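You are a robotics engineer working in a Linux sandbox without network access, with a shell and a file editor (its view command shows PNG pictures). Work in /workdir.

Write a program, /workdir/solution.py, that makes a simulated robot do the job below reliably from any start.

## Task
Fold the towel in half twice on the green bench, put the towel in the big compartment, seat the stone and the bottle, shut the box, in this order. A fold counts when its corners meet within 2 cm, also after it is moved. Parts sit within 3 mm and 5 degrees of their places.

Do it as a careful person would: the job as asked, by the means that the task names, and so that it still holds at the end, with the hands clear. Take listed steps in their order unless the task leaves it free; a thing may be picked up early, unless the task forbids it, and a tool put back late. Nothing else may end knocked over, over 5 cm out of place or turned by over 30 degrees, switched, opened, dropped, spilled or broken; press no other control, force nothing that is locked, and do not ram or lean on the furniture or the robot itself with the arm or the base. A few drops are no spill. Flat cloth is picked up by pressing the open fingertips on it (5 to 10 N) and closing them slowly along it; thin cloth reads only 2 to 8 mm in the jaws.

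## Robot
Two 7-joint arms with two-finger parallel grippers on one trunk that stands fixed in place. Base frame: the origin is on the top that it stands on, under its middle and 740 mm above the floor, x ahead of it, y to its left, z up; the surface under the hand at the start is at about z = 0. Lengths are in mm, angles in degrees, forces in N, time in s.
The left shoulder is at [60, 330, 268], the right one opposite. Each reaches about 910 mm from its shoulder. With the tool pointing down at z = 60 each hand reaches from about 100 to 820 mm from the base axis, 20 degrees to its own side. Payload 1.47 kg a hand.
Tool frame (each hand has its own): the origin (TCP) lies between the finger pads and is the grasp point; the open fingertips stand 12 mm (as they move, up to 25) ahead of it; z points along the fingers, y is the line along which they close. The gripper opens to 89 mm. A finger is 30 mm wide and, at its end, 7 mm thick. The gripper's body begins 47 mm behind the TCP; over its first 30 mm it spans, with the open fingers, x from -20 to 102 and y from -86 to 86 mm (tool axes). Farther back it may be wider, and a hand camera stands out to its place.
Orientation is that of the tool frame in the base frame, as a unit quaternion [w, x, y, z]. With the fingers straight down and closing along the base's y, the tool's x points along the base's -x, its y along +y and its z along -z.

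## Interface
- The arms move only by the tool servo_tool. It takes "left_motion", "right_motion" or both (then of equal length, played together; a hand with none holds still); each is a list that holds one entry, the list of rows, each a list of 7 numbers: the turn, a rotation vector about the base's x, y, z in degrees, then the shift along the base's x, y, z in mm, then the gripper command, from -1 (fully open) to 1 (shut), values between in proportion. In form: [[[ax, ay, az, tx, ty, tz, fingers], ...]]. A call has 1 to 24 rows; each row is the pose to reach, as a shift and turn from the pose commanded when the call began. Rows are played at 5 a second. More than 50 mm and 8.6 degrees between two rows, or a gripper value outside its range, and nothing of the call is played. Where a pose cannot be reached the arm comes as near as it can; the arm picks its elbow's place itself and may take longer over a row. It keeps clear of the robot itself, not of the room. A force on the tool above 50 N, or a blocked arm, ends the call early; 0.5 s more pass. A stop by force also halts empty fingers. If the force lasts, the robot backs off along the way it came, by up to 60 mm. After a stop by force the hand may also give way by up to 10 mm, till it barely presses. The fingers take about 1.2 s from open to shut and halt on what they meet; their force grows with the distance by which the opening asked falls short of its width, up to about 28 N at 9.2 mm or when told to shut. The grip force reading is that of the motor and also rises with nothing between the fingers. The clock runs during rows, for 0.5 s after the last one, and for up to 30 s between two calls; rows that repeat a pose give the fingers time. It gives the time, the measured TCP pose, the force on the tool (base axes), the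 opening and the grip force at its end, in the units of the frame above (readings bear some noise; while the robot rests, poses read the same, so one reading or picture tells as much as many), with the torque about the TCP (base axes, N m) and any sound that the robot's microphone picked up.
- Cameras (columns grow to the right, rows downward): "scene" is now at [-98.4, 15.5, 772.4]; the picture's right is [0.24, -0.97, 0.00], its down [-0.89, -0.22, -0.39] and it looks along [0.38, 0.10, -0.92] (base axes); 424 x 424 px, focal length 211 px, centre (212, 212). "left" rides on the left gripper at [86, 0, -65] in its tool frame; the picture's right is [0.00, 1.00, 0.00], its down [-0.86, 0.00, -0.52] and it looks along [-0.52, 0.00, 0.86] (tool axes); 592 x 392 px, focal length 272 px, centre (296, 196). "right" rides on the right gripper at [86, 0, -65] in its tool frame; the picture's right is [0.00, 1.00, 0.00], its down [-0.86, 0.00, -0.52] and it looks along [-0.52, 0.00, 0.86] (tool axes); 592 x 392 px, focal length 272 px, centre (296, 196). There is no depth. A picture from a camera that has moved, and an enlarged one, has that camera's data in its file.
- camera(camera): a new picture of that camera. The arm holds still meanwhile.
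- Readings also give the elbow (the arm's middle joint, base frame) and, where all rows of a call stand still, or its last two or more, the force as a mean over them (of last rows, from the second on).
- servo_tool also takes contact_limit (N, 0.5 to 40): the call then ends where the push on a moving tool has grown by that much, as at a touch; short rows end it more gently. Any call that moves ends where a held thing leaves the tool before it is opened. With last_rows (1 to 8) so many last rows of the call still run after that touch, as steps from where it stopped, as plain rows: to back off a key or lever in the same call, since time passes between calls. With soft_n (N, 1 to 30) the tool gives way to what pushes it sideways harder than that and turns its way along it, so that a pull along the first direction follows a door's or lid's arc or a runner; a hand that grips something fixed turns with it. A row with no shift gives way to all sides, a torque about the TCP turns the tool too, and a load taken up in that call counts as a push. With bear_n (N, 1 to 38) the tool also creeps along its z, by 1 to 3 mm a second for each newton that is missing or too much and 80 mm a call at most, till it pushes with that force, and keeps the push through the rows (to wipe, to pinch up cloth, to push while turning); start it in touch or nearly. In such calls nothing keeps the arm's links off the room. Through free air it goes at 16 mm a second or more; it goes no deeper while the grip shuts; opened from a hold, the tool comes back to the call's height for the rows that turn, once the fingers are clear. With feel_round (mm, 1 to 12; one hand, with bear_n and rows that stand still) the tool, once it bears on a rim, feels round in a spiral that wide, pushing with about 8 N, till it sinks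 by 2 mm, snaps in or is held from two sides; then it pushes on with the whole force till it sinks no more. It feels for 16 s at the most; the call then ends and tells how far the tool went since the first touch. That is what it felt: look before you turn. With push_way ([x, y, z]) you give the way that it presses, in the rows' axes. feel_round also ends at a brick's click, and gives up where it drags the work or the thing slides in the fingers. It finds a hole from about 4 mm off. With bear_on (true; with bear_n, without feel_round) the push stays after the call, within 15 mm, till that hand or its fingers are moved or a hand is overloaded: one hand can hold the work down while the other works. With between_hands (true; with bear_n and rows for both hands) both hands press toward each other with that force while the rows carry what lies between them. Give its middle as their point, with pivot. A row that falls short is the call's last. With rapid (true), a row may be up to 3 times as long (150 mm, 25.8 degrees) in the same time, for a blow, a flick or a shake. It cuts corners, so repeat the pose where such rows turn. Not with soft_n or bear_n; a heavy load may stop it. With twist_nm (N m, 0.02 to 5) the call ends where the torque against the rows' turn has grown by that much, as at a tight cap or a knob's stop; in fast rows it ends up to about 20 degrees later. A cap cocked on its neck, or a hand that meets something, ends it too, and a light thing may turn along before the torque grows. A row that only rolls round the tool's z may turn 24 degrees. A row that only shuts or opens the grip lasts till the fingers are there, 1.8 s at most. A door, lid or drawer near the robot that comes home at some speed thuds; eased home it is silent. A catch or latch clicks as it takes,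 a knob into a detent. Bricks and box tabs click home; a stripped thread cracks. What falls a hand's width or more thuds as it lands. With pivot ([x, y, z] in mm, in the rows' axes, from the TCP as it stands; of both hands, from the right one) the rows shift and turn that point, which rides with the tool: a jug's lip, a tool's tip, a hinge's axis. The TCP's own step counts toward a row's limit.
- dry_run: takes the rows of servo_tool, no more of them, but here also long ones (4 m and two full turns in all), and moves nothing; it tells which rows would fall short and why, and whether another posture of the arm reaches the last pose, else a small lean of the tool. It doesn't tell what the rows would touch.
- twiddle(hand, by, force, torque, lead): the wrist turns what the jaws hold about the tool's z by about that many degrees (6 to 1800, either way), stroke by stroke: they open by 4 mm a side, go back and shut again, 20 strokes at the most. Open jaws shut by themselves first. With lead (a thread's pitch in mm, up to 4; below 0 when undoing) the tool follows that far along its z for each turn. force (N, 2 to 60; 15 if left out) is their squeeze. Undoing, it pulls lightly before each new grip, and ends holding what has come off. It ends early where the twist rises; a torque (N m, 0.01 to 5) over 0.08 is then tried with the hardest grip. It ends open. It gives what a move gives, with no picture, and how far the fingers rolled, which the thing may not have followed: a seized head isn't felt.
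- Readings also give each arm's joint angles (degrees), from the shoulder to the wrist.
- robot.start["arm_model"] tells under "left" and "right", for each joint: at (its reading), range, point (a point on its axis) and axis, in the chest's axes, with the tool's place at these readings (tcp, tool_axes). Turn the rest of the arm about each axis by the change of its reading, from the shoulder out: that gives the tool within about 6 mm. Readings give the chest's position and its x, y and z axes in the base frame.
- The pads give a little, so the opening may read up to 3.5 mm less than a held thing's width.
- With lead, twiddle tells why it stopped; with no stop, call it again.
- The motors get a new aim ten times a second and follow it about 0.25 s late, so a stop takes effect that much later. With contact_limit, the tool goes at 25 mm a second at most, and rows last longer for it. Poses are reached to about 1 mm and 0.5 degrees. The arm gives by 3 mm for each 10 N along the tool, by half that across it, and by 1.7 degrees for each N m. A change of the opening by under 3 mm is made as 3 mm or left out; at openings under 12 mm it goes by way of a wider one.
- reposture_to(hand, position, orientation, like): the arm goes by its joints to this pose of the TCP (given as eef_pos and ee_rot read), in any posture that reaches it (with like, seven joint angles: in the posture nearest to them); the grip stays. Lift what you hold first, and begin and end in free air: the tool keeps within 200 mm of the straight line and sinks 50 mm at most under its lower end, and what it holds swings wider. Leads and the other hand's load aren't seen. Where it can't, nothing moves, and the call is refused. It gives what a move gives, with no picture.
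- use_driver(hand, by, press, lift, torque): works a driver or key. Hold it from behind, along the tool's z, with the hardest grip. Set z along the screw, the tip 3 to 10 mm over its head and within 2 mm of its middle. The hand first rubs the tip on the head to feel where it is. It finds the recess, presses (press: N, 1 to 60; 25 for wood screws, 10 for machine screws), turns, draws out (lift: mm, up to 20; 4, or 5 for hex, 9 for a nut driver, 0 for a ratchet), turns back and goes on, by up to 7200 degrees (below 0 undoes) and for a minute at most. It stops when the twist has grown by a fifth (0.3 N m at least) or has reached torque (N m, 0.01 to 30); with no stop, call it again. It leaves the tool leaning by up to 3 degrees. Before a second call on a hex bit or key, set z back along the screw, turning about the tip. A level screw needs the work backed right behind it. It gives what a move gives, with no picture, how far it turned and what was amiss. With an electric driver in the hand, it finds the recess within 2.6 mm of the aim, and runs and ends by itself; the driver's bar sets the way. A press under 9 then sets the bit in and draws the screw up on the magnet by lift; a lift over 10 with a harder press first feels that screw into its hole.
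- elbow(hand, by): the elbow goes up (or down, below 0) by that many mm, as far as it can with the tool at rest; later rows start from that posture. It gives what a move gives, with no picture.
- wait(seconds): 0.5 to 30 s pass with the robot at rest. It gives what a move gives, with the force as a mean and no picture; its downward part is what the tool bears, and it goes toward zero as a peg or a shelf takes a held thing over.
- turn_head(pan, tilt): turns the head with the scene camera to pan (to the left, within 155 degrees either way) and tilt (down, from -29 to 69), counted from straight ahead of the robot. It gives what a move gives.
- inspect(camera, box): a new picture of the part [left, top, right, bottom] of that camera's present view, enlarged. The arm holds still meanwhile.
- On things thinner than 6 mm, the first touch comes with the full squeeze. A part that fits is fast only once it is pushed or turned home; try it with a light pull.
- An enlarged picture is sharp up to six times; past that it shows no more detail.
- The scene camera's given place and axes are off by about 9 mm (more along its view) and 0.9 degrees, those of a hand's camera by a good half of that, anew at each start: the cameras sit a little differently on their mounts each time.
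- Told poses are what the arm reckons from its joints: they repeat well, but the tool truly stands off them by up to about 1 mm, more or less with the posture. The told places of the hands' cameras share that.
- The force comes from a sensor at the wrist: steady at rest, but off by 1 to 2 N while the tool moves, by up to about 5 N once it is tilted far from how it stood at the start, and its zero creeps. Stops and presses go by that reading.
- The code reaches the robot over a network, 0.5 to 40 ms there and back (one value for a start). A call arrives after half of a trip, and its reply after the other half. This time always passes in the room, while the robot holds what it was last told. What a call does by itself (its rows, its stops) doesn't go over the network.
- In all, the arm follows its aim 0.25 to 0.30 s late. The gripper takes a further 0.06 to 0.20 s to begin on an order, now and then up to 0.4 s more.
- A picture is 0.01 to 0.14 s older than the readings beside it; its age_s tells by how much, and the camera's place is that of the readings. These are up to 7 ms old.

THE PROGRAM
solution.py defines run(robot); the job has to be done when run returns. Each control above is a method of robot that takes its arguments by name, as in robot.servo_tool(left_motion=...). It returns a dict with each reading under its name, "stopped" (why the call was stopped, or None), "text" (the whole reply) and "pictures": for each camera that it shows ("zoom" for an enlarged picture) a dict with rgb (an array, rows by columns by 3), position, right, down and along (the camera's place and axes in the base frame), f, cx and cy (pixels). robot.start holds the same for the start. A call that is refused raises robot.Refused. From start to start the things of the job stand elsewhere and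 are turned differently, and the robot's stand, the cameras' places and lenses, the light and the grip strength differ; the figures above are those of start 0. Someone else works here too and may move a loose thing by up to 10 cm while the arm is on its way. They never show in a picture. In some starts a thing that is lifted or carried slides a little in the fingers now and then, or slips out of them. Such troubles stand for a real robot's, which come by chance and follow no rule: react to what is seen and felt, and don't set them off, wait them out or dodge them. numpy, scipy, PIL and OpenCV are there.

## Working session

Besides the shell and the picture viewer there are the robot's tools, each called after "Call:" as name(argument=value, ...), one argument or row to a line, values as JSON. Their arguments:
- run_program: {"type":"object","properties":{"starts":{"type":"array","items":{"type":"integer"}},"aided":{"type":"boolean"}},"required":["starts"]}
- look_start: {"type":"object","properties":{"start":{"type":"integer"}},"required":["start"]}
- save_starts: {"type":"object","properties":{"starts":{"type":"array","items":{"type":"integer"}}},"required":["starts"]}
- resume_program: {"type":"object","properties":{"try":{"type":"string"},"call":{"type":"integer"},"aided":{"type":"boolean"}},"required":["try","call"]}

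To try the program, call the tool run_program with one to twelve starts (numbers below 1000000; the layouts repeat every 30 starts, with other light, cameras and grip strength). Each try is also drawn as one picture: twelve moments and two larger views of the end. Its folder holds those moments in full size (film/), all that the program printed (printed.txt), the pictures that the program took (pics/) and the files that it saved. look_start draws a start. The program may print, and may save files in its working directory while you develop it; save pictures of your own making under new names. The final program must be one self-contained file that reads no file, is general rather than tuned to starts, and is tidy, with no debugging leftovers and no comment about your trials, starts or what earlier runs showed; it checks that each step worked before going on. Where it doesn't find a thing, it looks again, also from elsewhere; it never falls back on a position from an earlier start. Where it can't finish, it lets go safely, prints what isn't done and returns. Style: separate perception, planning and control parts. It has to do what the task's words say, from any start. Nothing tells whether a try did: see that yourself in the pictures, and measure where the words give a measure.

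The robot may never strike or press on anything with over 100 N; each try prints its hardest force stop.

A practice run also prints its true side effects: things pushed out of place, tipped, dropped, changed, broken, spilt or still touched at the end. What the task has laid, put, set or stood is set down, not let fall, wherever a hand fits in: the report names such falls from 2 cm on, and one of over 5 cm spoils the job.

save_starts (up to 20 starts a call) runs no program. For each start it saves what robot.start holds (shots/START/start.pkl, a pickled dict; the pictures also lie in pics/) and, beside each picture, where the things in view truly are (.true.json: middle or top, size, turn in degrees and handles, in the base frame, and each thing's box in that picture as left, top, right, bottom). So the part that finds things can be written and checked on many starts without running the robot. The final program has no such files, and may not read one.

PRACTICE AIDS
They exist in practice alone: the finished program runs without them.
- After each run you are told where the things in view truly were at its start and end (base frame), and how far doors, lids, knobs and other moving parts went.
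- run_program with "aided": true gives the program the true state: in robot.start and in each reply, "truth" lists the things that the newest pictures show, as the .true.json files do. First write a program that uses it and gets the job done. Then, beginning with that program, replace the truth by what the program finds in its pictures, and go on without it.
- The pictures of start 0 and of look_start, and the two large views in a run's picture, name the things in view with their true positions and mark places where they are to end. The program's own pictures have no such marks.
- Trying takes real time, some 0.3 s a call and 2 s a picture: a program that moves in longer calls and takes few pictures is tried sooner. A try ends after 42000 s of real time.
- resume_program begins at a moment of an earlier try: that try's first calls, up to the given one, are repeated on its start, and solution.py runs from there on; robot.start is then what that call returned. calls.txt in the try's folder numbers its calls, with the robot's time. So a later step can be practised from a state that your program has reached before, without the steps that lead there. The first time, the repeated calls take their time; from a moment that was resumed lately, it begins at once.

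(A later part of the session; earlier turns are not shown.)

View /workdir/dev/m.png

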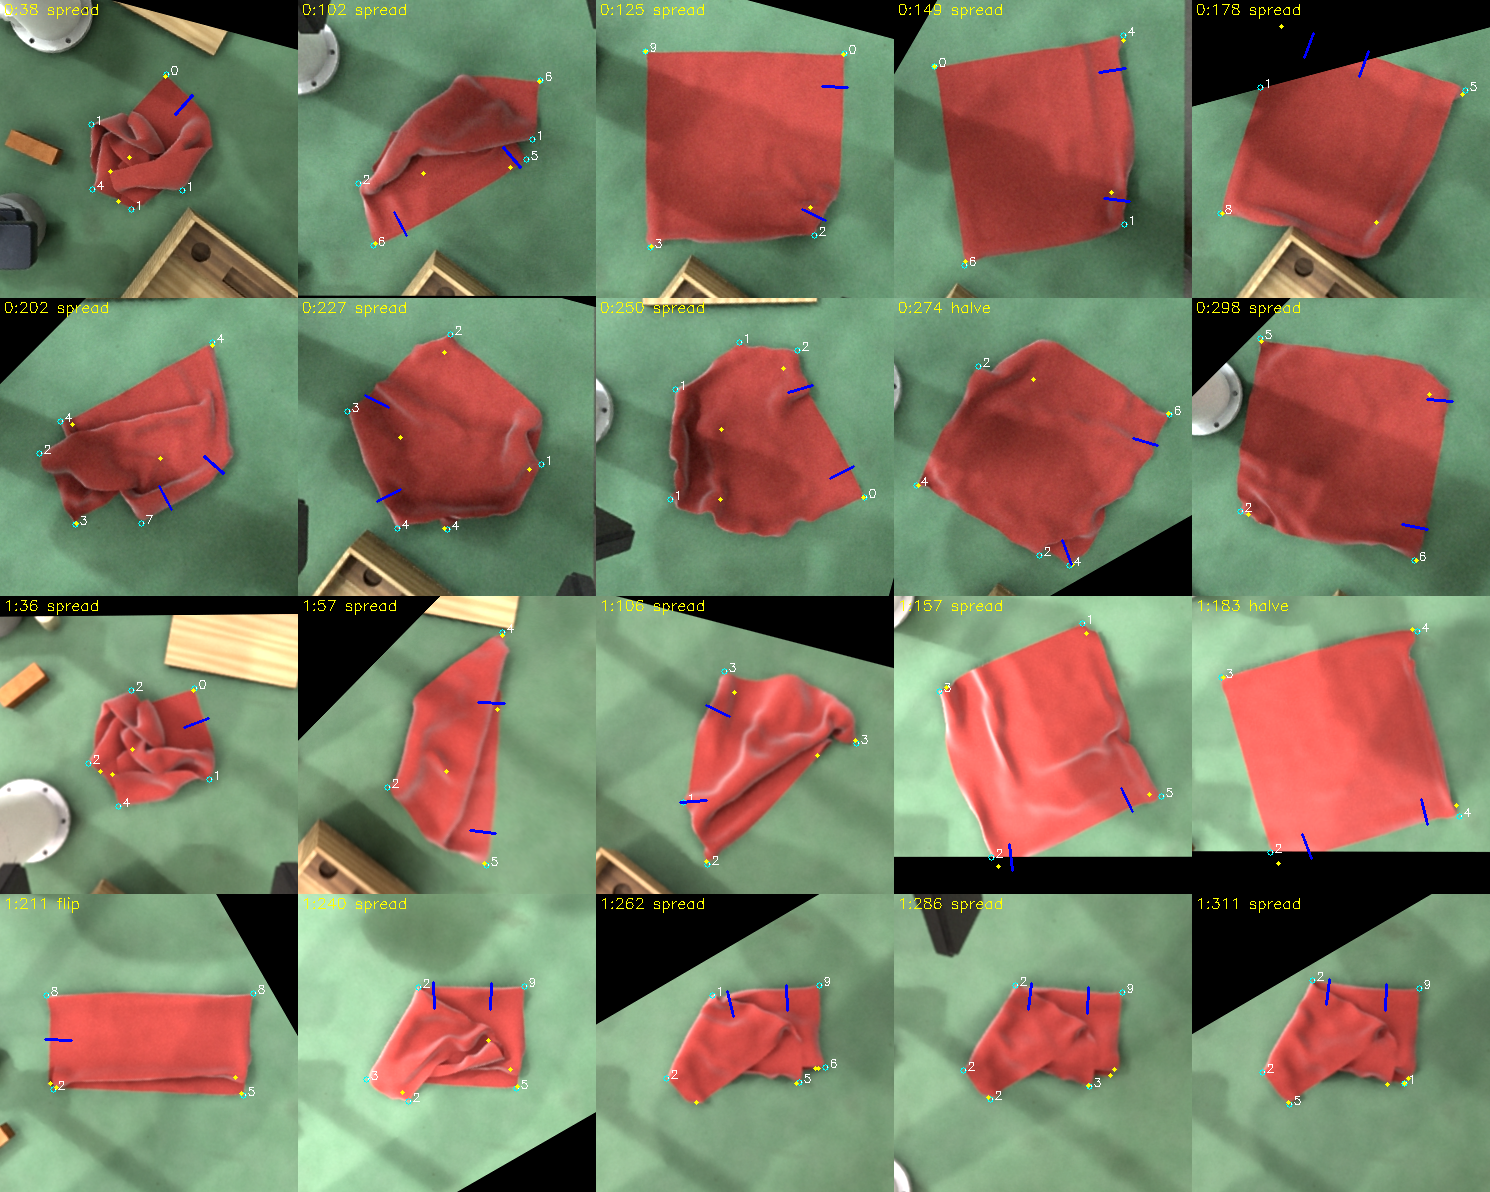

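```bash
cd /workdir/dev && python3 seen.py 080_start2 080_start4; cd ..; dev/logs.sh "bitten" | sed 's/ [0-9]*s\] bitten//' | tr '\n' ' '; echo; W=190 dev/logs.sh "TEXT|LANDED|resting|TOWEL aim|flip shift|seen halve"
```

```text
== 080_start0 [90 [(2.4, 27.8)] [113 [(2.4, 28.0), (5.5, 3.9)] [136 [(3.3, 28.3), (2.4, 27.4)] [160 [(4.0, 7.8), (2.4, 27.7)] [189 [(2.4, 27.6), (2.4, 27.5)] [213 [(3.3, 28.1), (2.4, 28.1)] [237 [(2.4, 27.6), (2.4, 27.8)] [261 [(2.4, 27.7), (9.9, 25.2)] [285 [(2.9, 28.2), (2.4, 27.8)] [309 [(2.4, 26.1), (2.9, 27.8)] == 080_start1 [44 [(2.3, 21.7)] [90 [(3.1, 2.7), (2.3, 21.6)] [141 [(2.3, 22.4), (2.3, 21.7)] [168 [(3.1, 6.5), (2.9, 21.8)] [194 [(2.3, 21.8), (2.3, 21.6)] [228 [(11.2, 18.7)] [250 [(11.7, 19.2), (3.6, 21.9)] [272 [(11.2, 21.8), (3.6, 22.1)] [298 [(11.7, 17.3), (3.6, 22.0)] [322 [(11.2, 21.4), (9.9, 20.7)] == 080_start2 [90 [(3.6, 22.8)] [111 [(6.4, 6.0)] [128 [(3.2, 22.5)] [148 [(3.6, 6.0)] [166 [(6.8, 2.0)] [189 [(3.6, 5.8), (8.4, 16.8)] [239 [(2.8, 7.1)] [265 [(2.4, 23.1), (2.8, 20.6)] [291 [(2.8, 9.8), (3.2, 22.9)] [316 [(2.4, 21.2), (3.2, 23.1)] == 080_start4 [69 [(2.9, 6.4)] [111 [(2.9, 3.8), (2.9, 6.7)] [142 [(3.6, 2.7)] [183 [(4.3, 24.9), (10.8, 20.9)] [206 [(3.2, 24.8)] [226 [(4.3, 25.1)] [247 [(3.2, 2.6)] [270 [(3.2, 8.4)] [290 [(6.5, 19.5), (2.9, 6.9)] [315 [(2.9, 4.8), (7.9, 16.8)] 
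== 080_start0
== 080_start1
[200 514s] resting [(array([146.9, -47.5]), np.float64(0.36)), (array([449. , -46.3]), np.float64(0.53))]
[200 514s] TOWEL aim open 0.57 top 100.0 [[2, -147, 1], [8, 150, 16], [107, 158, 93], [84, -119, 84]] dist [120, 125, 278, 288, 297, 335]
[203 518s] LANDED [166.6 156.2] [np.float64(3.7), np.float64(-6.4)]
[211 531s] TOWEL seen halve open 0.5 top 21.0 [[-5, -146, 1], [11, 150, 14], [5, 141, 6], [20, -136, 3]] dist [13, 27, 277, 286, 287, 297]
[230 568s] flip shift [-7.2  1. ]
[230 568s] TOWEL aim open 0.34 top 102.0 [[-6, 3, 1], [-195, -26, 1], [-89, 80, 87], [-16, 28, 3]] dist [27, 123, 142, 173, 187, 191]
== 080_start2
[92 184s] TEXT left hand out of reach, approached as far as the arm can: row 15 (row 15: the arm would meet the other arm; short by 6.0 mm and 0.0 degrees)
[129 285s] TEXT left hand out of reach, approached as far as the arm can: row 7 (row 7: the arm would meet the other arm; short by 32.0 mm and 1.0 degrees)
[194 448s] TEXT left hand out of reach, approached as far as the arm can: row 19 (row 19: the arm would meet the other arm; short by 8.0 mm and 0.0 degrees)
== 080_start4
[116 264s] resting [(array([ 454. , -126.6]), np.float64(1.0)), (array([194.4,  31. ]), np.float64(0.94))]
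[116 264s] TOWEL aim open 0.56 top 99.0 [[73, -102, 78], [1, -152, 3], [1, 153, 1], [113, 154, 78]] dist [115, 136, 259, 276, 304, 334]
[119 268s] LANDED [150.3 158.9] [np.float64(-2.8), np.float64(-1.7)]
[127 282s] TOWEL seen halve open 0.48 top 31.0 [[29, -151, 4], [-1, -152, 3], [0, 150, 1], [1, 109, 3]] dist [30, 41, 261, 262, 302, 302]
[144 315s] flip shift [-3.8 -5.3]
[144 315s] TOWEL aim open 0.32 top 93.0 [[-98, -31, 68], [-205, 34, 1], [3, -4, 1], [-38, -4, 3]] dist [41, 93, 125, 142, 171, 212]
[207 461s] TEXT left hand out of reach, approached as far as the arm can: row 6 (row 6: the arm would meet the other arm; short by 30.0 mm and 1.0 degrees)
[248 559s] TEXT left hand out of reach, approached as far as the arm can: row 9 (row 9: the arm would meet the other arm; short by 13.0 mm and 8.0 degrees)
[271 616s] TEXT left hand out of reach, approached as far as the arm can: row 5 (row 5: the arm would meet the other arm; short by 19.0 mm and 0.0 degrees)
```

View /workdir/dev/m.png

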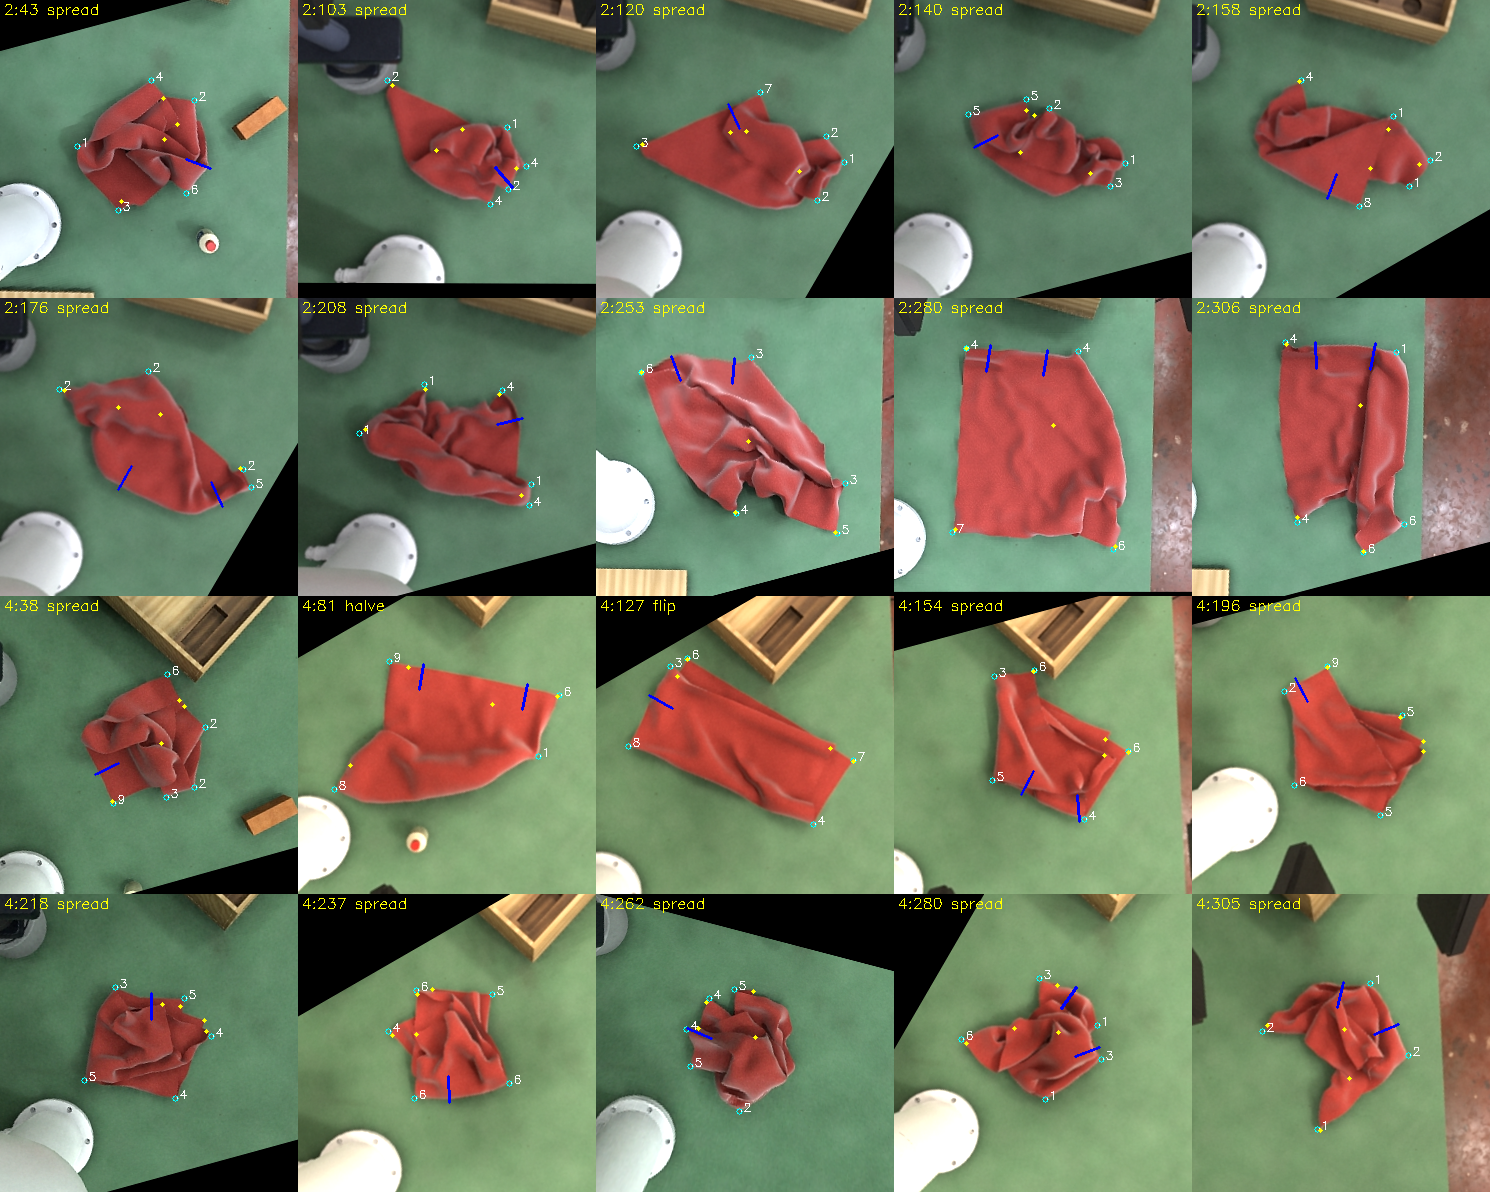

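```bash
cd /workdir/dev && ls ../runs/080_start1/v2[0-4]*.pkl ../runs/080_start4/v1[1-5]*.pkl | sed 's/.*\///' | tr '\n' ' '; python3 show.py 080_start1 202 203 225 230 232 214 && cp m.png m1.png; python3 show.py 080_start4 139 144 146 && python3 -c "
import cv2,numpy as np
cv2.imwrite('m.png',np.vstack([cv2.imread('m1.png'),cv2.imread('m.png')]))"; sed -n 222,233p ../runs/080_start1/calls.txt | cut -c1-250
```

```text
v200.pkl v202.pkl v203.pkl v211.pkl v213.pkl v218.pkl v226.pkl v230.pkl v232.pkl v237.pkl v240.pkl v248.pkl v115.pkl v116.pkl v118.pkl v119.pkl v127.pkl v129.pkl v131.pkl v140.pkl v144.pkl v146.pkl v152.pkl v154.pkl v156.pkl v159.pkl 222 555.3 s reposture_to
223 556.1 s servo_tool
224 557.2 s servo_tool
225 559.3 s servo_tool
226 559.4 s camera
227 562.9 s servo_tool
228 563.9 s servo_tool
229 568.2 s servo_tool
230 568.3 s camera
231 570.4 s servo_tool
232 570.5 s camera
233 572.8 s servo_toolTraceback (most recent call last):
  File "/workdir/dev/show.py", line 5, in <module>
    v=load(f'/workdir/runs/{r}/v{n:03d}.pkl'); im=np.ascontiguousarray(v.rgb.astype(np.uint8))
  File "/workdir/dev/views.py", line 5, in load
    d=pickle.load(open(f,'rb')); v=View(d['pic'],d['mount']); v.d=d
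                  ~~~~^^^^^^^^
FileNotFoundError: [Errno 2] No such file or directory: '/workdir/runs/080_start1/v225.pkl'
Traceback (most recent call last):
  File "/workdir/dev/show.py", line 5, in <module>
    v=load(f'/workdir/runs/{r}/v{n:03d}.pkl'); im=np.ascontiguousarray(v.rgb.astype(np.uint8))
  File "/workdir/dev/views.py", line 5, in load
    d=pickle.load(open(f,'rb')); v=View(d['pic'],d['mount']); v.d=d
                  ~~~~^^^^^^^^
FileNotFoundError: [Errno 2] No such file or directory: '/workdir/runs/080_start4/v139.pkl'
```

View /workdir/dev/m.png

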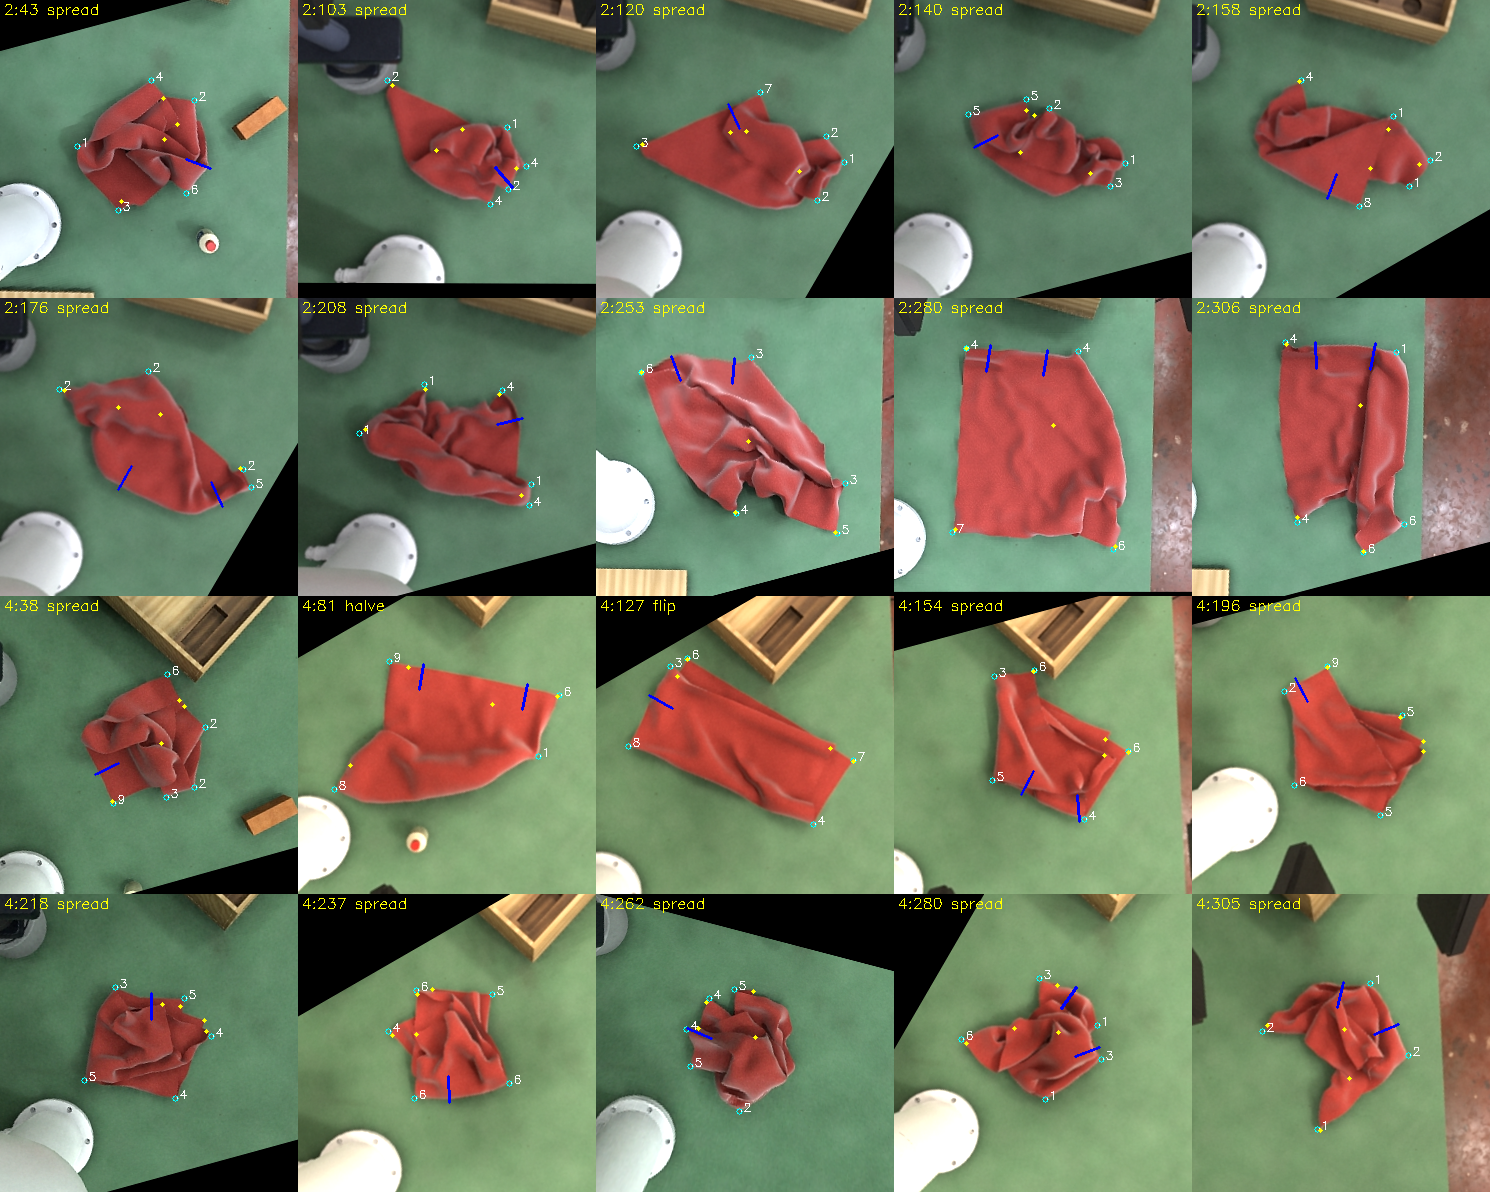

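```bash
cd /workdir/dev && python3 show.py 080_start1 202 203 213 226 230 232 && cp m.png m1.png; python3 show.py 080_start4 140 144 146 && python3 -c "
import cv2,numpy as np
cv2.imwrite('m.png',np.vstack([cv2.imread('m1.png'),cv2.imread('m.png')]))"
```

```text
(no output)
```

View /workdir/dev/m.png

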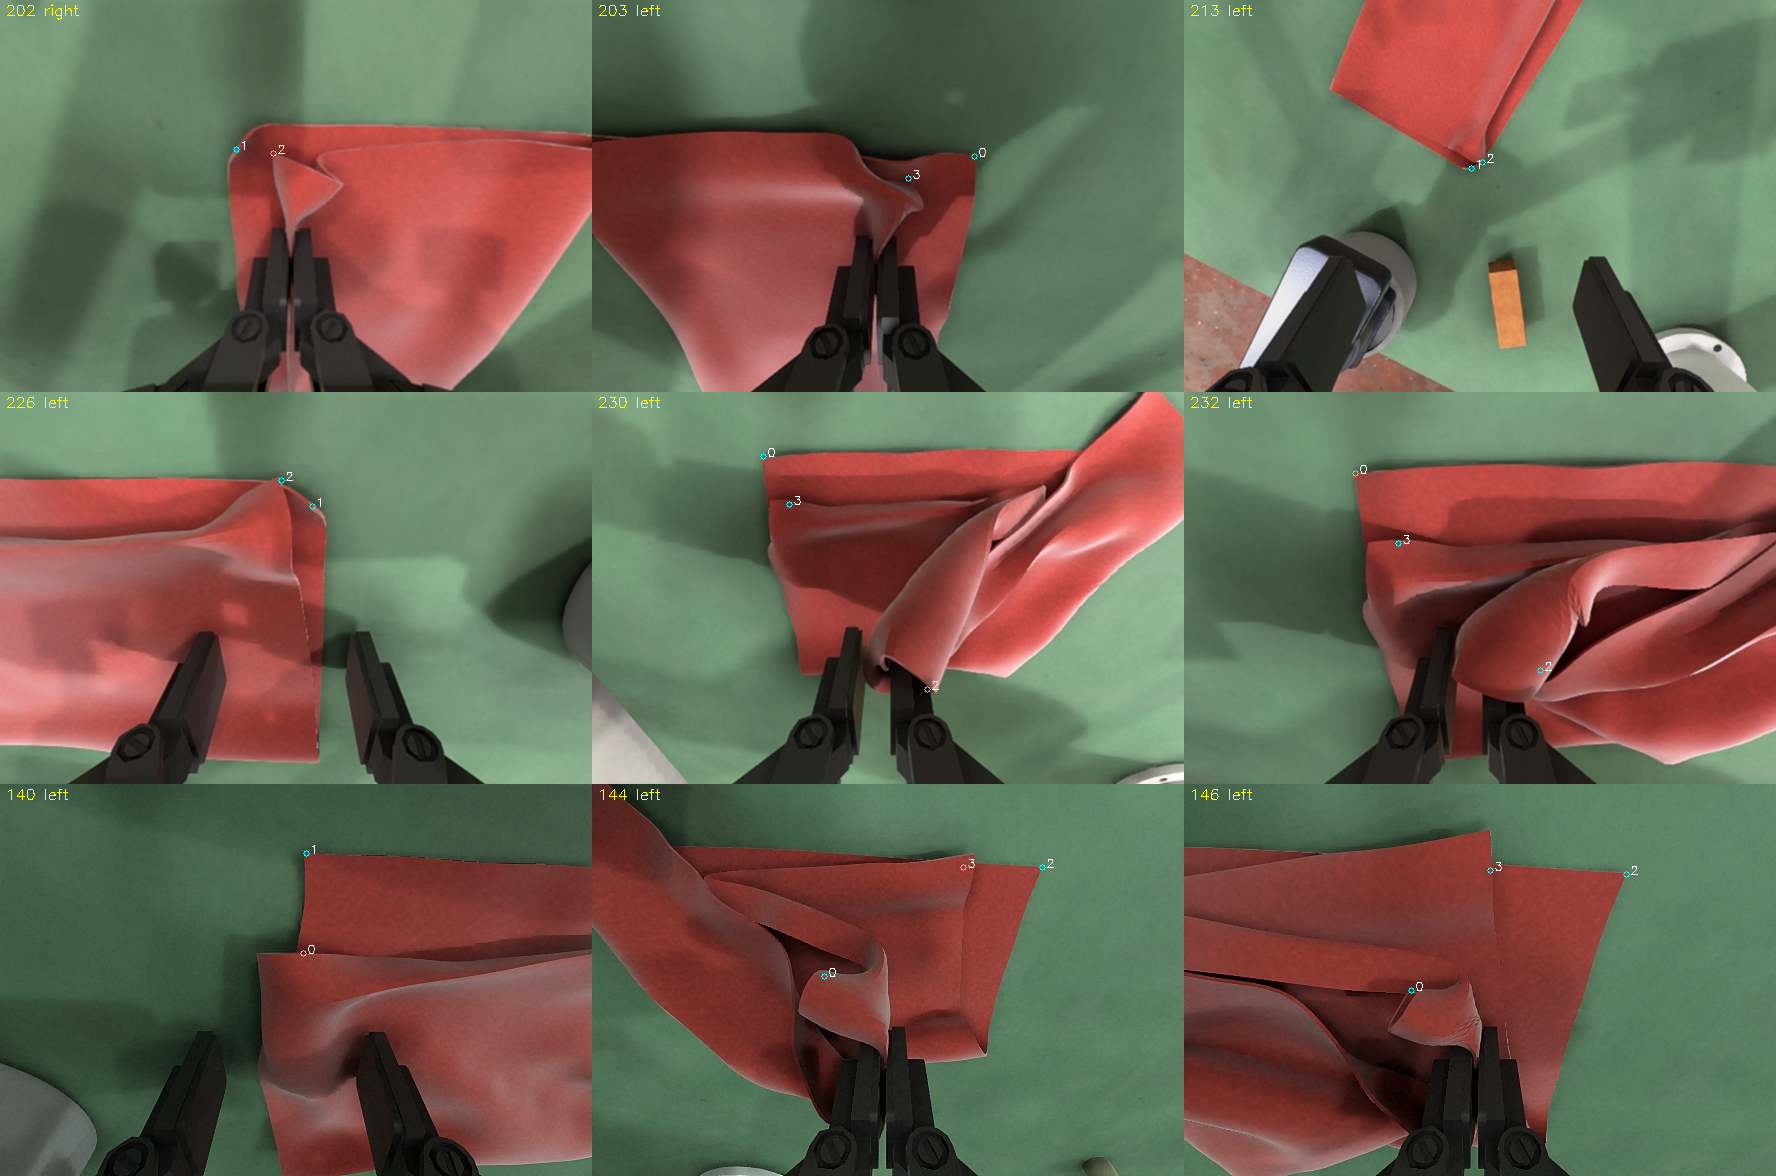

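```bash
cd /workdir/dev && for f in e1 e2 e3 e5 e6 e7; do echo "## $f"; sed -n 4,22p $f.py | cut -c1-170 | head -14; done | head -90; grep -h -o "moment[^\n]*" ../runs/0[45]*/printed.txt | head -3
```

```text
## e1
    except Exception as e: print('no queue', e); V = {}
    print(V)
    place, (stroke, station) = restore(robot, '039_start19/s143.pkl'); arms = place.arms
    T = place.towel = Towel([place.eyes.look('right')], place.bench)
    K = KK(); c = min(T.corners, key=lambda c: norm(c.point - K[:, :2].mean(0)))
    i = c.index + V.get('off', -70); edge = np.r_[T.at(i), T.inward(i, 30)]
    tw('start', edge)
    W = V.get('W', 56.); out = V.get('out', 8.)
    def pose(jaw, w, z=0., h=V.get('h', 3.)):
        inner = W - out - V.get('drag', 0.) * (W - w)
        f = placed(edge, inner - w / 2)
        return jaw.pose(np.r_[f, z, min(np.degrees(np.arctan2(h, w + 7)), 10)], max(w, 3.))
    jaws = [Jaw(h, s) for h in ('right',) for s in (1, -1)]
    jaw = max(jaws, key=lambda j: float(arm_margin(j.hand, upright_posture(j.hand, pose(j, W)), place.room.without('towel'), 56.))); hand = jaw.hand
## e2
    place, (stroke, station) = restore(robot, V.get('state', '039_start19/s143.pkl')); arms = place.arms
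    T = place.towel = Towel([place.eyes.look(V.get('cam', 'right'))], place.bench)
    K = KK(); R = T.prism; m = K[:, :2].mean(0); cs = R.corners(); c = cs[norm(cs - m).argmin()]
    diag = R.yaw + 45 + 90 * np.round((heading(R.centre - c) - R.yaw - 45) / 90)
    ref = np.r_[m, diag]; tw('start', ref)
    if V.get('at'): diag += V['at']; m = T.outline[(T.outline @ direction(diag)).argmin()]
    tip = np.r_[m, diag]
    W = V.get('W', 88.); turned = V.get('turned', 90.)
    def pose(jaw, w, z=0., along=0., lean=0.):
        f = placed(tip, V['inset'] + along, 0., turned)
        return replace(jaw, lean=lean * jaw.side).pose(np.r_[f, z, 0], max(w, 3.))
    jaws = [Jaw(h, s) for h in (V.get('cam', 'right'),) for s in (1, -1)]
    jaw = max(jaws, key=lambda j: float(arm_margin(j.hand, upright_posture(j.hand, pose(j, W)), place.room.without('towel'), 56.))); hand = jaw.hand
    print(jaw)
## e3
    def st(w, z):
        s = base.copy(); s[:, :3] = placed(base[:, :3], d0 + V.get('anchor', 0.) * (W - w) / 2); s[:, 3] = z
        s[:, 4] = min(np.degrees(np.arctan2(V.get('h', 3.), w + 7)), V.get('maxtilt', 8)); return s
    place.rest(other(approach[0][0])); place.rise(approach[0][0])
    arms.grip({hand: W for hand, _ in approach})
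    for hand, joints in approach: place.go(hand, joints)
    f.stance = course.stance
    arms.move(f._poses(st(W, 56.), W), step=20.0, settle=1)
    arms.move(f._poses(st(W, 6.), W), step=6.0, contact_limit=6.0)
    ws = np.r_[[W] * 4, np.linspace(W, V.get('shut', 0.), V.get('n', 10) + 1)[1:], V.get('shut', 0.)]
    arms.play({h: [f._poses(st(w, 6.), max(w, 3.))[h] for w in ws] for h in f.hands}, dict.fromkeys(f.hands, ws), bear_n=V.get('F', 6.))
    f.state = st(0., 6.); arms.move(f._poses(f.state), settle=1)
def run(robot):
  try:
## e5
    place, (stroke, station) = restore(robot, V.get('state', '039_start19/s143.pkl')); arms = place.arms
    T = place.towel = Towel([place.eyes.look('right')], place.bench); room = place.room.without('towel')
    K = KK(); ref = np.r_[K[:, :2].mean(0), 48.]; tw('start', ref)   # along: pushing way; across: scooping way
    W, inner, push = 88., V.get('inner', 68.), V.get('push', 26.)
    def bp(j, w, z): return j.pose(np.r_[placed(ref, inner - w / 2, V.get('inset', 62.)), z, np.degrees(np.arctan2(3., w + 7))], w)
    mid = (inner + push) / 2
    def sp(j, y, z, tilt=50., w=50., along=mid, turned=90.):
        t = np.radians(tilt); f = placed(placed(ref, along, y, turned), w / 2 * np.cos(t))
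        return j.pose(np.r_[f, z + (w / 2 + 6.5) * np.sin(t), tilt], max(w, 3.))
    best = []
    for s1, s2, lean in itertools.product((1, -1), (1, -1), (0, 12)):
        B, A = Jaw('left', s1, lean * s1), Jaw('right', s2)
        q = {'left': upright_posture('left', bp(B, W, 0.)), 'right': upright_posture('right', sp(A, 25., 0.))}
        best.append((min(arms_gap(q), *(arm_margin(h, q[h], room, 50.) for h in q)), B, A)); print(round(best[-1][0]), arms_gap(q).round(), end='; ')
## e6
    place, (stroke, station) = restore(robot, V.get('state', '039_start19/s121.pkl')); arms = place.arms
    T = place.towel = Towel([place.eyes.look(V.get('cam', 'right'))], place.bench); place.eyes.look('scene')
    way0, sheet0 = Stroke.way.fget, Stroke.sheet.fget; WAY = tuple(map(tuple, V['way']))
    Stroke.way = property(lambda s: WAY if s.kind == 'quarter' else way0(s))
    a0 = WAY[0][0] - 10
    Stroke.sheet = property(lambda s: Rect(np.array([(a0 + 185) / 2, 0.0]), 0.0, (185 - a0, s.width)) if s.kind == 'quarter' else sheet0(s))
    f = Folder(place, Packer(place))
    holds = folded_holds(T, stroke, station)
    if V.get('inset'):
        holds = [Hold(Stroke('quarter', (np.sign(sum(h.stroke.offsets)) * (V['inset'] - 76.25),), HALF_SIDE), [placed(h.bites[int(sum(h.stroke.offsets) > 0)], 0., np.sign
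        Stroke.next_holds = lambda s, frames: [Hold(STOW, [placed(frames, 17.0, -np.sign(s.offsets[0]) * (17.0 - HALF_SIDE / 2), -45 * np.sign(s.offsets[0]))])] if s.kind
    holds = [holds[i] for i in V.get('ends', (0, 1))]
    course, approach = f._choose(holds); st = course.station; b = course.carry[0][:, :3].mean(0)
    print(course.stance, st, course.stroke.offsets); tw('start', b)
## e7
    place, (stroke, station) = restore(robot, V.get('state', '039_start19/s121.pkl')); arms = place.arms
    T = place.towel = Towel([place.eyes.look(V.get('cam', 'right'))], place.bench)
    K = KK(); near, far = ([2, 3], [0, 1])[::V.get('end', 1)]
    a, b = K[near, :2].mean(0), K[far, :2].mean(0); ref = np.r_[a, heading(b - a)]
    side = np.sign((T.prism.centre - a) @ left_of(b - a)); y = side * V.get('inset', 50.)
    W, inner = V.get('W', 48.), V.get('inner', 38.)
    def pose(jaw, along, z, tilt=0., w=3., y=y): return jaw.pose(np.r_[placed(ref, along, y), z, tilt], max(w, 3.))
    def bp(jaw, w, z): return pose(jaw, inner - W / 2 + V.get('anchor', 1.) * (W - w) / 2, z, min(np.degrees(np.arctan2(V.get('h', 3.), w + 7)), V.get('maxtilt', 8)), w)
    room = place.room.without('towel')
    jaw = max([Jaw(h, s) for h in V.get('hands', HANDS) for s in (side * V.get('cs', 1),)], key=lambda j: float(arm_margin(j.hand, upright_posture(j.hand, bp(j, W, 0.)), 
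    tw('start', ref); target = at_height(placed(ref, 25., y / 2)[:2], 15.)
    place.rest(cam); arms.grip({hand: W}); place.travel(hand, bp(jaw, W, 90.))
    c = side_cam(place, cam, target, ref[2] + 90 * side, arms.joints(hand)); print(jaw, ref, c)
    arms.move({hand: bp(jaw, W, 40.)}, settle=1); arms.wait(0.5); m0 = np.array(arms.reply[hand + '_moment']); f0 = arms.force(hand)
```

```bash
cd /workdir && cat > dev/e10.py <<'EOF'
def mk(place, stance):
    f = Folder.__new__(Folder); f.place, f.arms, f.eyes, f.stance = place, place.arms, place.eyes, stance; return f
def best_jaw(place, states, room=None):
    room = room or place.room.without('towel'); out = []
    for jaw in [Jaw(h, s) for h in HANDS for s in (1, -1)]:
        q = upright_posture(jaw.hand, jaw.pose(states[0][0]))
        if not np.isnan(q).any(): out.append((way_margin((jaw,), {jaw.hand: q}, states, room), jaw))
    return max(out, key=lambda o: o[0], default=(-999, None))
def over(place, f, frames, W):
    jaw = f.stance[0]; hand = jaw.hand
    place.rest(other(hand)); place.rise(hand); place.arms.grip({hand: W}); f.state = np.c_[frames, [90.], [0.]]; place.travel(hand, jaw.pose(f.state[0], W))
def ridge(place, ref, V, tag=''):
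    arms = place.arms; rub = Rub(V.get('W', 60.), 0., V.get('drift', 0.), V.get('h', 0.), V.get('F', 8.))
    S = lambda a, z, t=0.: np.r_[placed(ref, a), z, t][None]
    way = [S(*k) for k in V['way']]; m, jaw = best_jaw(place, [S(0, 0), *way]); hand = jaw.hand; f = mk(place, (jaw,)); print(jaw, round(m))
    over(place, f, ref[None], rub.first); cam = other(hand); target = at_height(placed(ref, 40.)[:2], 70.)
    c = V.get('side', 1) and side_cam(place, cam, target, ref[2] + 90 * V.get('az', 1), arms.joints(hand), 380.)
    if c is None or not V.get('side', 1): cam = 'scene'; place.eyes.look(cam)
    f._touch(ref[None], rub); f._play([f.state] * 4, bear_n=rub.force); print('moment', arms.reply[hand + '_moment'], arms.force(hand))
    f._rub(ref[None], rub); f._play([f.state] * 2); snap(place, hand, None, 'bit'); tw(f'bit {arms.width(hand)}', ref)
    for part in V['parts']:
        f._glide(way[part[0]:part[1]], V.get('step', 16.), settle=1); zoom(place, cam, target, 150., str(part)); tw(str(part), ref)
    f._release(V.get('rel', 50.)); snap(place, hand, None, 'rel'); tw('rel', ref); f.let_go()
def run(robot):
  try:
    V = pop_variant()
    place, (stroke, station) = restore(robot, V.get('state', '068_start19/s035.pkl')); arms = place.arms
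    T = place.towel = Towel([place.eyes.look(V.get('cam', 'right'))], place.bench)
    K = KK(); near, far = ([2, 3], [0, 1])[::V.get('end', 1)]
    a, b = K[near, :2].mean(0), K[far, :2].mean(0); side = np.sign((T.prism.centre - a) @ left_of(b - a))
    ref = placed(np.r_[(a + b) / 2, heading(b - a)], 0., side * V.get('inset', 70.)); tw('pre', ref)
    ridge(place, ref, V)
    place.find_towel(placed(ref, 70.)[:2]); keep(place, stroke, station); snap(place, [h for h in HANDS if np.abs(arms.joints(h) - resting_posture(h)).max() > 3][0]); print('calls', _S['calls'], ref)
  except Exception: print(traceback.format_exc()[-400:])
EOF
echo '[{"way":[[0,140],[-30,135],[0,108],[40,85],[85,45],[120,8]],"parts":[[0,2],[2,3],[3,4],[4,5],[5,6]]}]' > dev/queue.json
python3 dev/build.py dev/tail.py dev/res.py dev/side.py dev/e10.py
```

```text
(no output)
```

Call:
resume_program(
  try="068_start19",
  call=131,
  aided=true,
)

```text
start 19: the program ran to its end; ended at 346 s after 32 calls; force stops 0; side effects: none; picture: runs/081_start19/film.png
truly, at the start (base frame, mm): towel middle [291.0, -171.0, 14.0], its own corners [[273.0, -173.0, 1.0], [237.0, -217.0, 13.0], [243.0, -240.0, 10.0], [372.0, -79.0, 1.0]], 30% lying open; green bench top [314.0, -164.0, 0.0], turned -87.0 degrees; cleaning kit box middle [255.0, -574.0, 31.0], turned -89.0 degrees; oilstone middle [37.0, 219.0, 13.0], turned 171.0 degrees; dropper bottle middle [377.0, -21.0, 23.0], turned -50.0 degrees; kit box lid middle [258.0, 199.0, 20.0], turned 176.0 degrees
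truly, at the end (base frame, mm): towel middle [215.0, -158.0, 8.0], its own corners [[218.0, -239.0, 1.0], [227.0, -247.0, 2.0], [238.0, -259.0, 16.0], [246.0, -253.0, 1.0]], 26% lying open; green bench top [314.0, -164.0, 0.0], turned -87.0 degrees; big compartment top [224.0, -575.0, 6.0], turned -89.0 degrees; cleaning kit box middle [255.0, -574.0, 31.0], turned -89.0 degrees; oilstone middle [37.0, 219.0, 13.0], turned 171.0 degrees; dropper bottle middle [532.0, -574.0, 14.0], turned -85.0 degrees; kit box lid middle [258.0, 199.0, 20.0], turned 176.0 degrees
TOWEL pre open 0.51 top 18.0 [[147, 70, 4], [150, 70, 7], [-148, 68, 4], [-149, 72, 2]] dist [5, 5, 295, 296, 299, 299]
Jaw(hand='left', side=-1, lean=0.0) 82
moment [0.14, 0.16, 0.0] [-1.   1.7  9. ]
TOWEL bit 3.2 open 0.43 top 33.0 [[129, 68, 6], [122, 72, 5], [-120, 65, 7], [-128, 70, 3]] dist [8, 11, 242, 249, 250, 257]
TOWEL [0, 2] open 0.09 top 156.0 [[2, 63, 1], [-1, 66, 12], [-45, 66, 7], [-33, 57, 1]] dist [12, 16, 35, 36, 44, 48]
TOWEL [2, 3] open 0.11 top 130.0 [[2, 63, 3], [-14, 65, 2], [-47, 67, 1], [-38, 55, 1]] dist [15, 16, 26, 33, 40, 49]
TOWEL [3, 4] open 0.17 top 106.0 [[2, 63, 1], [-7, 65, 2], [-48, 67, 1], [-37, 55, 1]] dist [9, 16, 32, 39, 42, 50]
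TOWEL [4, 5] open 0.2 top 66.0 [[2, 63, 1], [-5, 65, 2], [-20, 70, 9], [-28, 57, 5]] dist [7, 15, 17, 24, 24, 30]
TOWEL [5, 6] open 0.24 top 32.0 [[14, 63, 1], [7, 67, 3], [0, 71, 8], [-15, 62, 9]] dist [8, 9, 18, 18, 24, 31]
TOWEL rel open 0.26 top 27.0 [[6, 63, 1], [-6, 65, 2], [-21, 70, 16], [-25, 61, 1]] dist [12, 18, 20, 21, 31, 32]
calls 32 [ 255.1 -187.6  149.7]
```

```bash
cd /workdir; python3 dev/cat.py 081
```

```text
(no output)
```

View /workdir/dev/m.png

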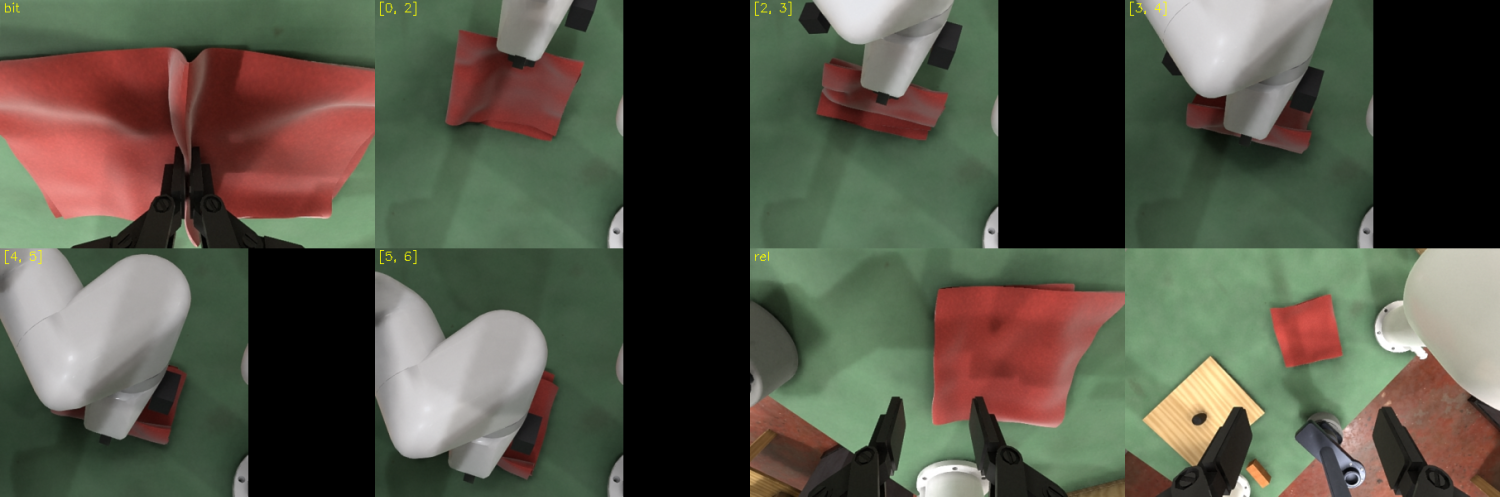

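```bash
cd /workdir && python3 - <<'EOF'
import json
w=[[0,165],[-70,160],[-45,135],[0,118],[40,90],[85,48],[120,8]]
json.dump([dict(way=w,parts=[[0,2],[2,4],[4,7]],side=0),
 dict(way=w,parts=[[0,2],[2,4],[4,7]],side=0,end=-1,W=44),
 dict(way=[[0,165],[-70,160],[-45,135,10],[0,118,20],[40,90,30],[85,48,40],[120,12,40]],parts=[[0,2],[2,4],[4,7]],side=0,rel=16)],open('dev/queue.json','w'))
q=json.load(open('dev/queue.json')); q[2]['way']=[k[:2]+[-k[2]] if len(k)>2 else k for k in q[2]['way']]; json.dump(q,open('dev/queue.json','w'))
EOF
```

```text
(no output)
```

Call:
resume_program(
  try="068_start19",
  call=131,
  aided=true,
)

```text
start 19: the program ran to its end; ended at 338 s after 28 calls; force stops 0; side effects: none; picture: runs/082_start19/film.png
truly, at the start (base frame, mm): towel middle [291.0, -171.0, 14.0], its own corners [[273.0, -173.0, 1.0], [237.0, -217.0, 13.0], [243.0, -240.0, 10.0], [372.0, -79.0, 1.0]], 30% lying open; green bench top [314.0, -164.0, 0.0], turned -87.0 degrees; cleaning kit box middle [255.0, -574.0, 31.0], turned -89.0 degrees; oilstone middle [37.0, 219.0, 13.0], turned 171.0 degrees; dropper bottle middle [377.0, -21.0, 23.0], turned -50.0 degrees; kit box lid middle [258.0, 199.0, 20.0], turned 176.0 degrees
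truly, at the end (base frame, mm): towel middle [231.0, -166.0, 13.0], its own corners [[193.0, -150.0, 3.0], [212.0, -245.0, 1.0], [227.0, -260.0, 4.0], [313.0, -256.0, 3.0]], 27% lying open; green bench top [314.0, -164.0, 0.0], turned -87.0 degrees; big compartment top [224.0, -575.0, 6.0], turned -89.0 degrees; cleaning kit box middle [255.0, -574.0, 31.0], turned -89.0 degrees; oilstone middle [37.0, 219.0, 13.0], turned 171.0 degrees; dropper bottle middle [532.0, -574.0, 14.0], turned -85.0 degrees; kit box lid middle [258.0, 199.0, 20.0], turned 176.0 degrees
TOWEL pre open 0.51 top 18.0 [[147, 70, 4], [150, 70, 7], [-148, 68, 4], [-149, 72, 2]] dist [5, 5, 295, 296, 299, 299]
Jaw(hand='left', side=-1, lean=0.0) 82
moment [0.15, 0.15, -0.02] [-0.3  2.2  9. ]
TOWEL bit 10.4 open 0.44 top 25.0 [[121, 70, 5], [124, 70, 8], [-125, 70, 8], [-131, 74, 3]] dist [4, 9, 246, 249, 253, 255]
TOWEL [0, 2] open 0.17 top 172.0 [[50, -8, 6], [-36, 59, 37], [-97, 57, 18], [-90, 45, 3]] dist [21, 64, 66, 113, 149, 161]
TOWEL [2, 4] open 0.21 top 130.0 [[51, -6, 6], [-13, 53, 1], [-76, 68, 1], [-90, 45, 1]] dist [27, 64, 77, 87, 147, 150]
TOWEL [4, 7] open 0.26 top 52.0 [[73, -2, 3], [13, 73, 1], [-5, 79, 4], [-85, 27, 1]] dist [19, 95, 96, 108, 112, 161]
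TOWEL rel open 0.27 top 52.0 [[73, -1, 3], [8, 71, 1], [-12, 77, 4], [-85, 30, 3]] dist [21, 86, 97, 102, 115, 160]
calls 28 [ 255.1 -187.6  149.7]
```

Call:
resume_program(
  try="068_start19",
  call=131,
  aided=true,
)

```text
start 19: the program ran to its end; ended at 345 s after 30 calls; force stops 0; side effects: none; picture: runs/083_start19/film.png
truly, at the start (base frame, mm): towel middle [291.0, -171.0, 14.0], its own corners [[273.0, -173.0, 1.0], [237.0, -217.0, 13.0], [243.0, -240.0, 10.0], [372.0, -79.0, 1.0]], 30% lying open; green bench top [314.0, -164.0, 0.0], turned -87.0 degrees; cleaning kit box middle [255.0, -574.0, 31.0], turned -89.0 degrees; oilstone middle [37.0, 219.0, 13.0], turned 171.0 degrees; dropper bottle middle [377.0, -21.0, 23.0], turned -50.0 degrees; kit box lid middle [258.0, 199.0, 20.0], turned 176.0 degrees
truly, at the end (base frame, mm): towel middle [277.0, -189.0, 10.0], its own corners [[162.0, -109.0, 5.0], [199.0, -228.0, 23.0], [225.0, -245.0, 2.0], [325.0, -183.0, 1.0]], 31% lying open; green bench top [314.0, -164.0, 0.0], turned -87.0 degrees; big compartment top [224.0, -575.0, 6.0], turned -89.0 degrees; cleaning kit box middle [255.0, -574.0, 31.0], turned -89.0 degrees; oilstone middle [37.0, 219.0, 13.0], turned 171.0 degrees; dropper bottle middle [532.0, -574.0, 14.0], turned -85.0 degrees; kit box lid middle [258.0, 199.0, 20.0], turned 176.0 degrees
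TOWEL pre open 0.51 top 18.0 [[-147, -70, 4], [-150, -70, 7], [148, -68, 4], [149, -72, 2]] dist [5, 5, 295, 296, 299, 299]
Jaw(hand='left', side=1, lean=0.0) 72
moment [0.13, 0.11, -0.01] [-0.3  2.   9.1]
TOWEL bit 2.2 open 0.47 top 29.0 [[-141, -68, 6], [-133, -69, 5], [130, -69, 8], [145, -70, 2]] dist [8, 16, 263, 271, 278, 286]
TOWEL [0, 2] open 0.22 top 169.0 [[-130, 8, 6], [-103, -46, 16], [-22, -66, 26], [55, 39, 4]] dist [61, 84, 131, 132, 180, 187]
TOWEL [2, 4] open 0.22 top 127.0 [[-131, 8, 5], [-73, -63, 12], [10, -62, 1], [55, 39, 3]] dist [84, 92, 110, 158, 164, 189]
TOWEL [4, 7] open 0.31 top 41.0 [[-112, 21, 6], [-17, -64, 23], [5, -65, 3], [59, 40, 1]] dist [30, 117, 128, 130, 145, 172]
TOWEL rel open 0.31 top 40.0 [[-120, 21, 5], [-28, -63, 23], [3, -65, 2], [58, 39, 1]] dist [37, 118, 126, 136, 150, 179]
calls 30 [ 255.1 -187.6  -30.3]
```

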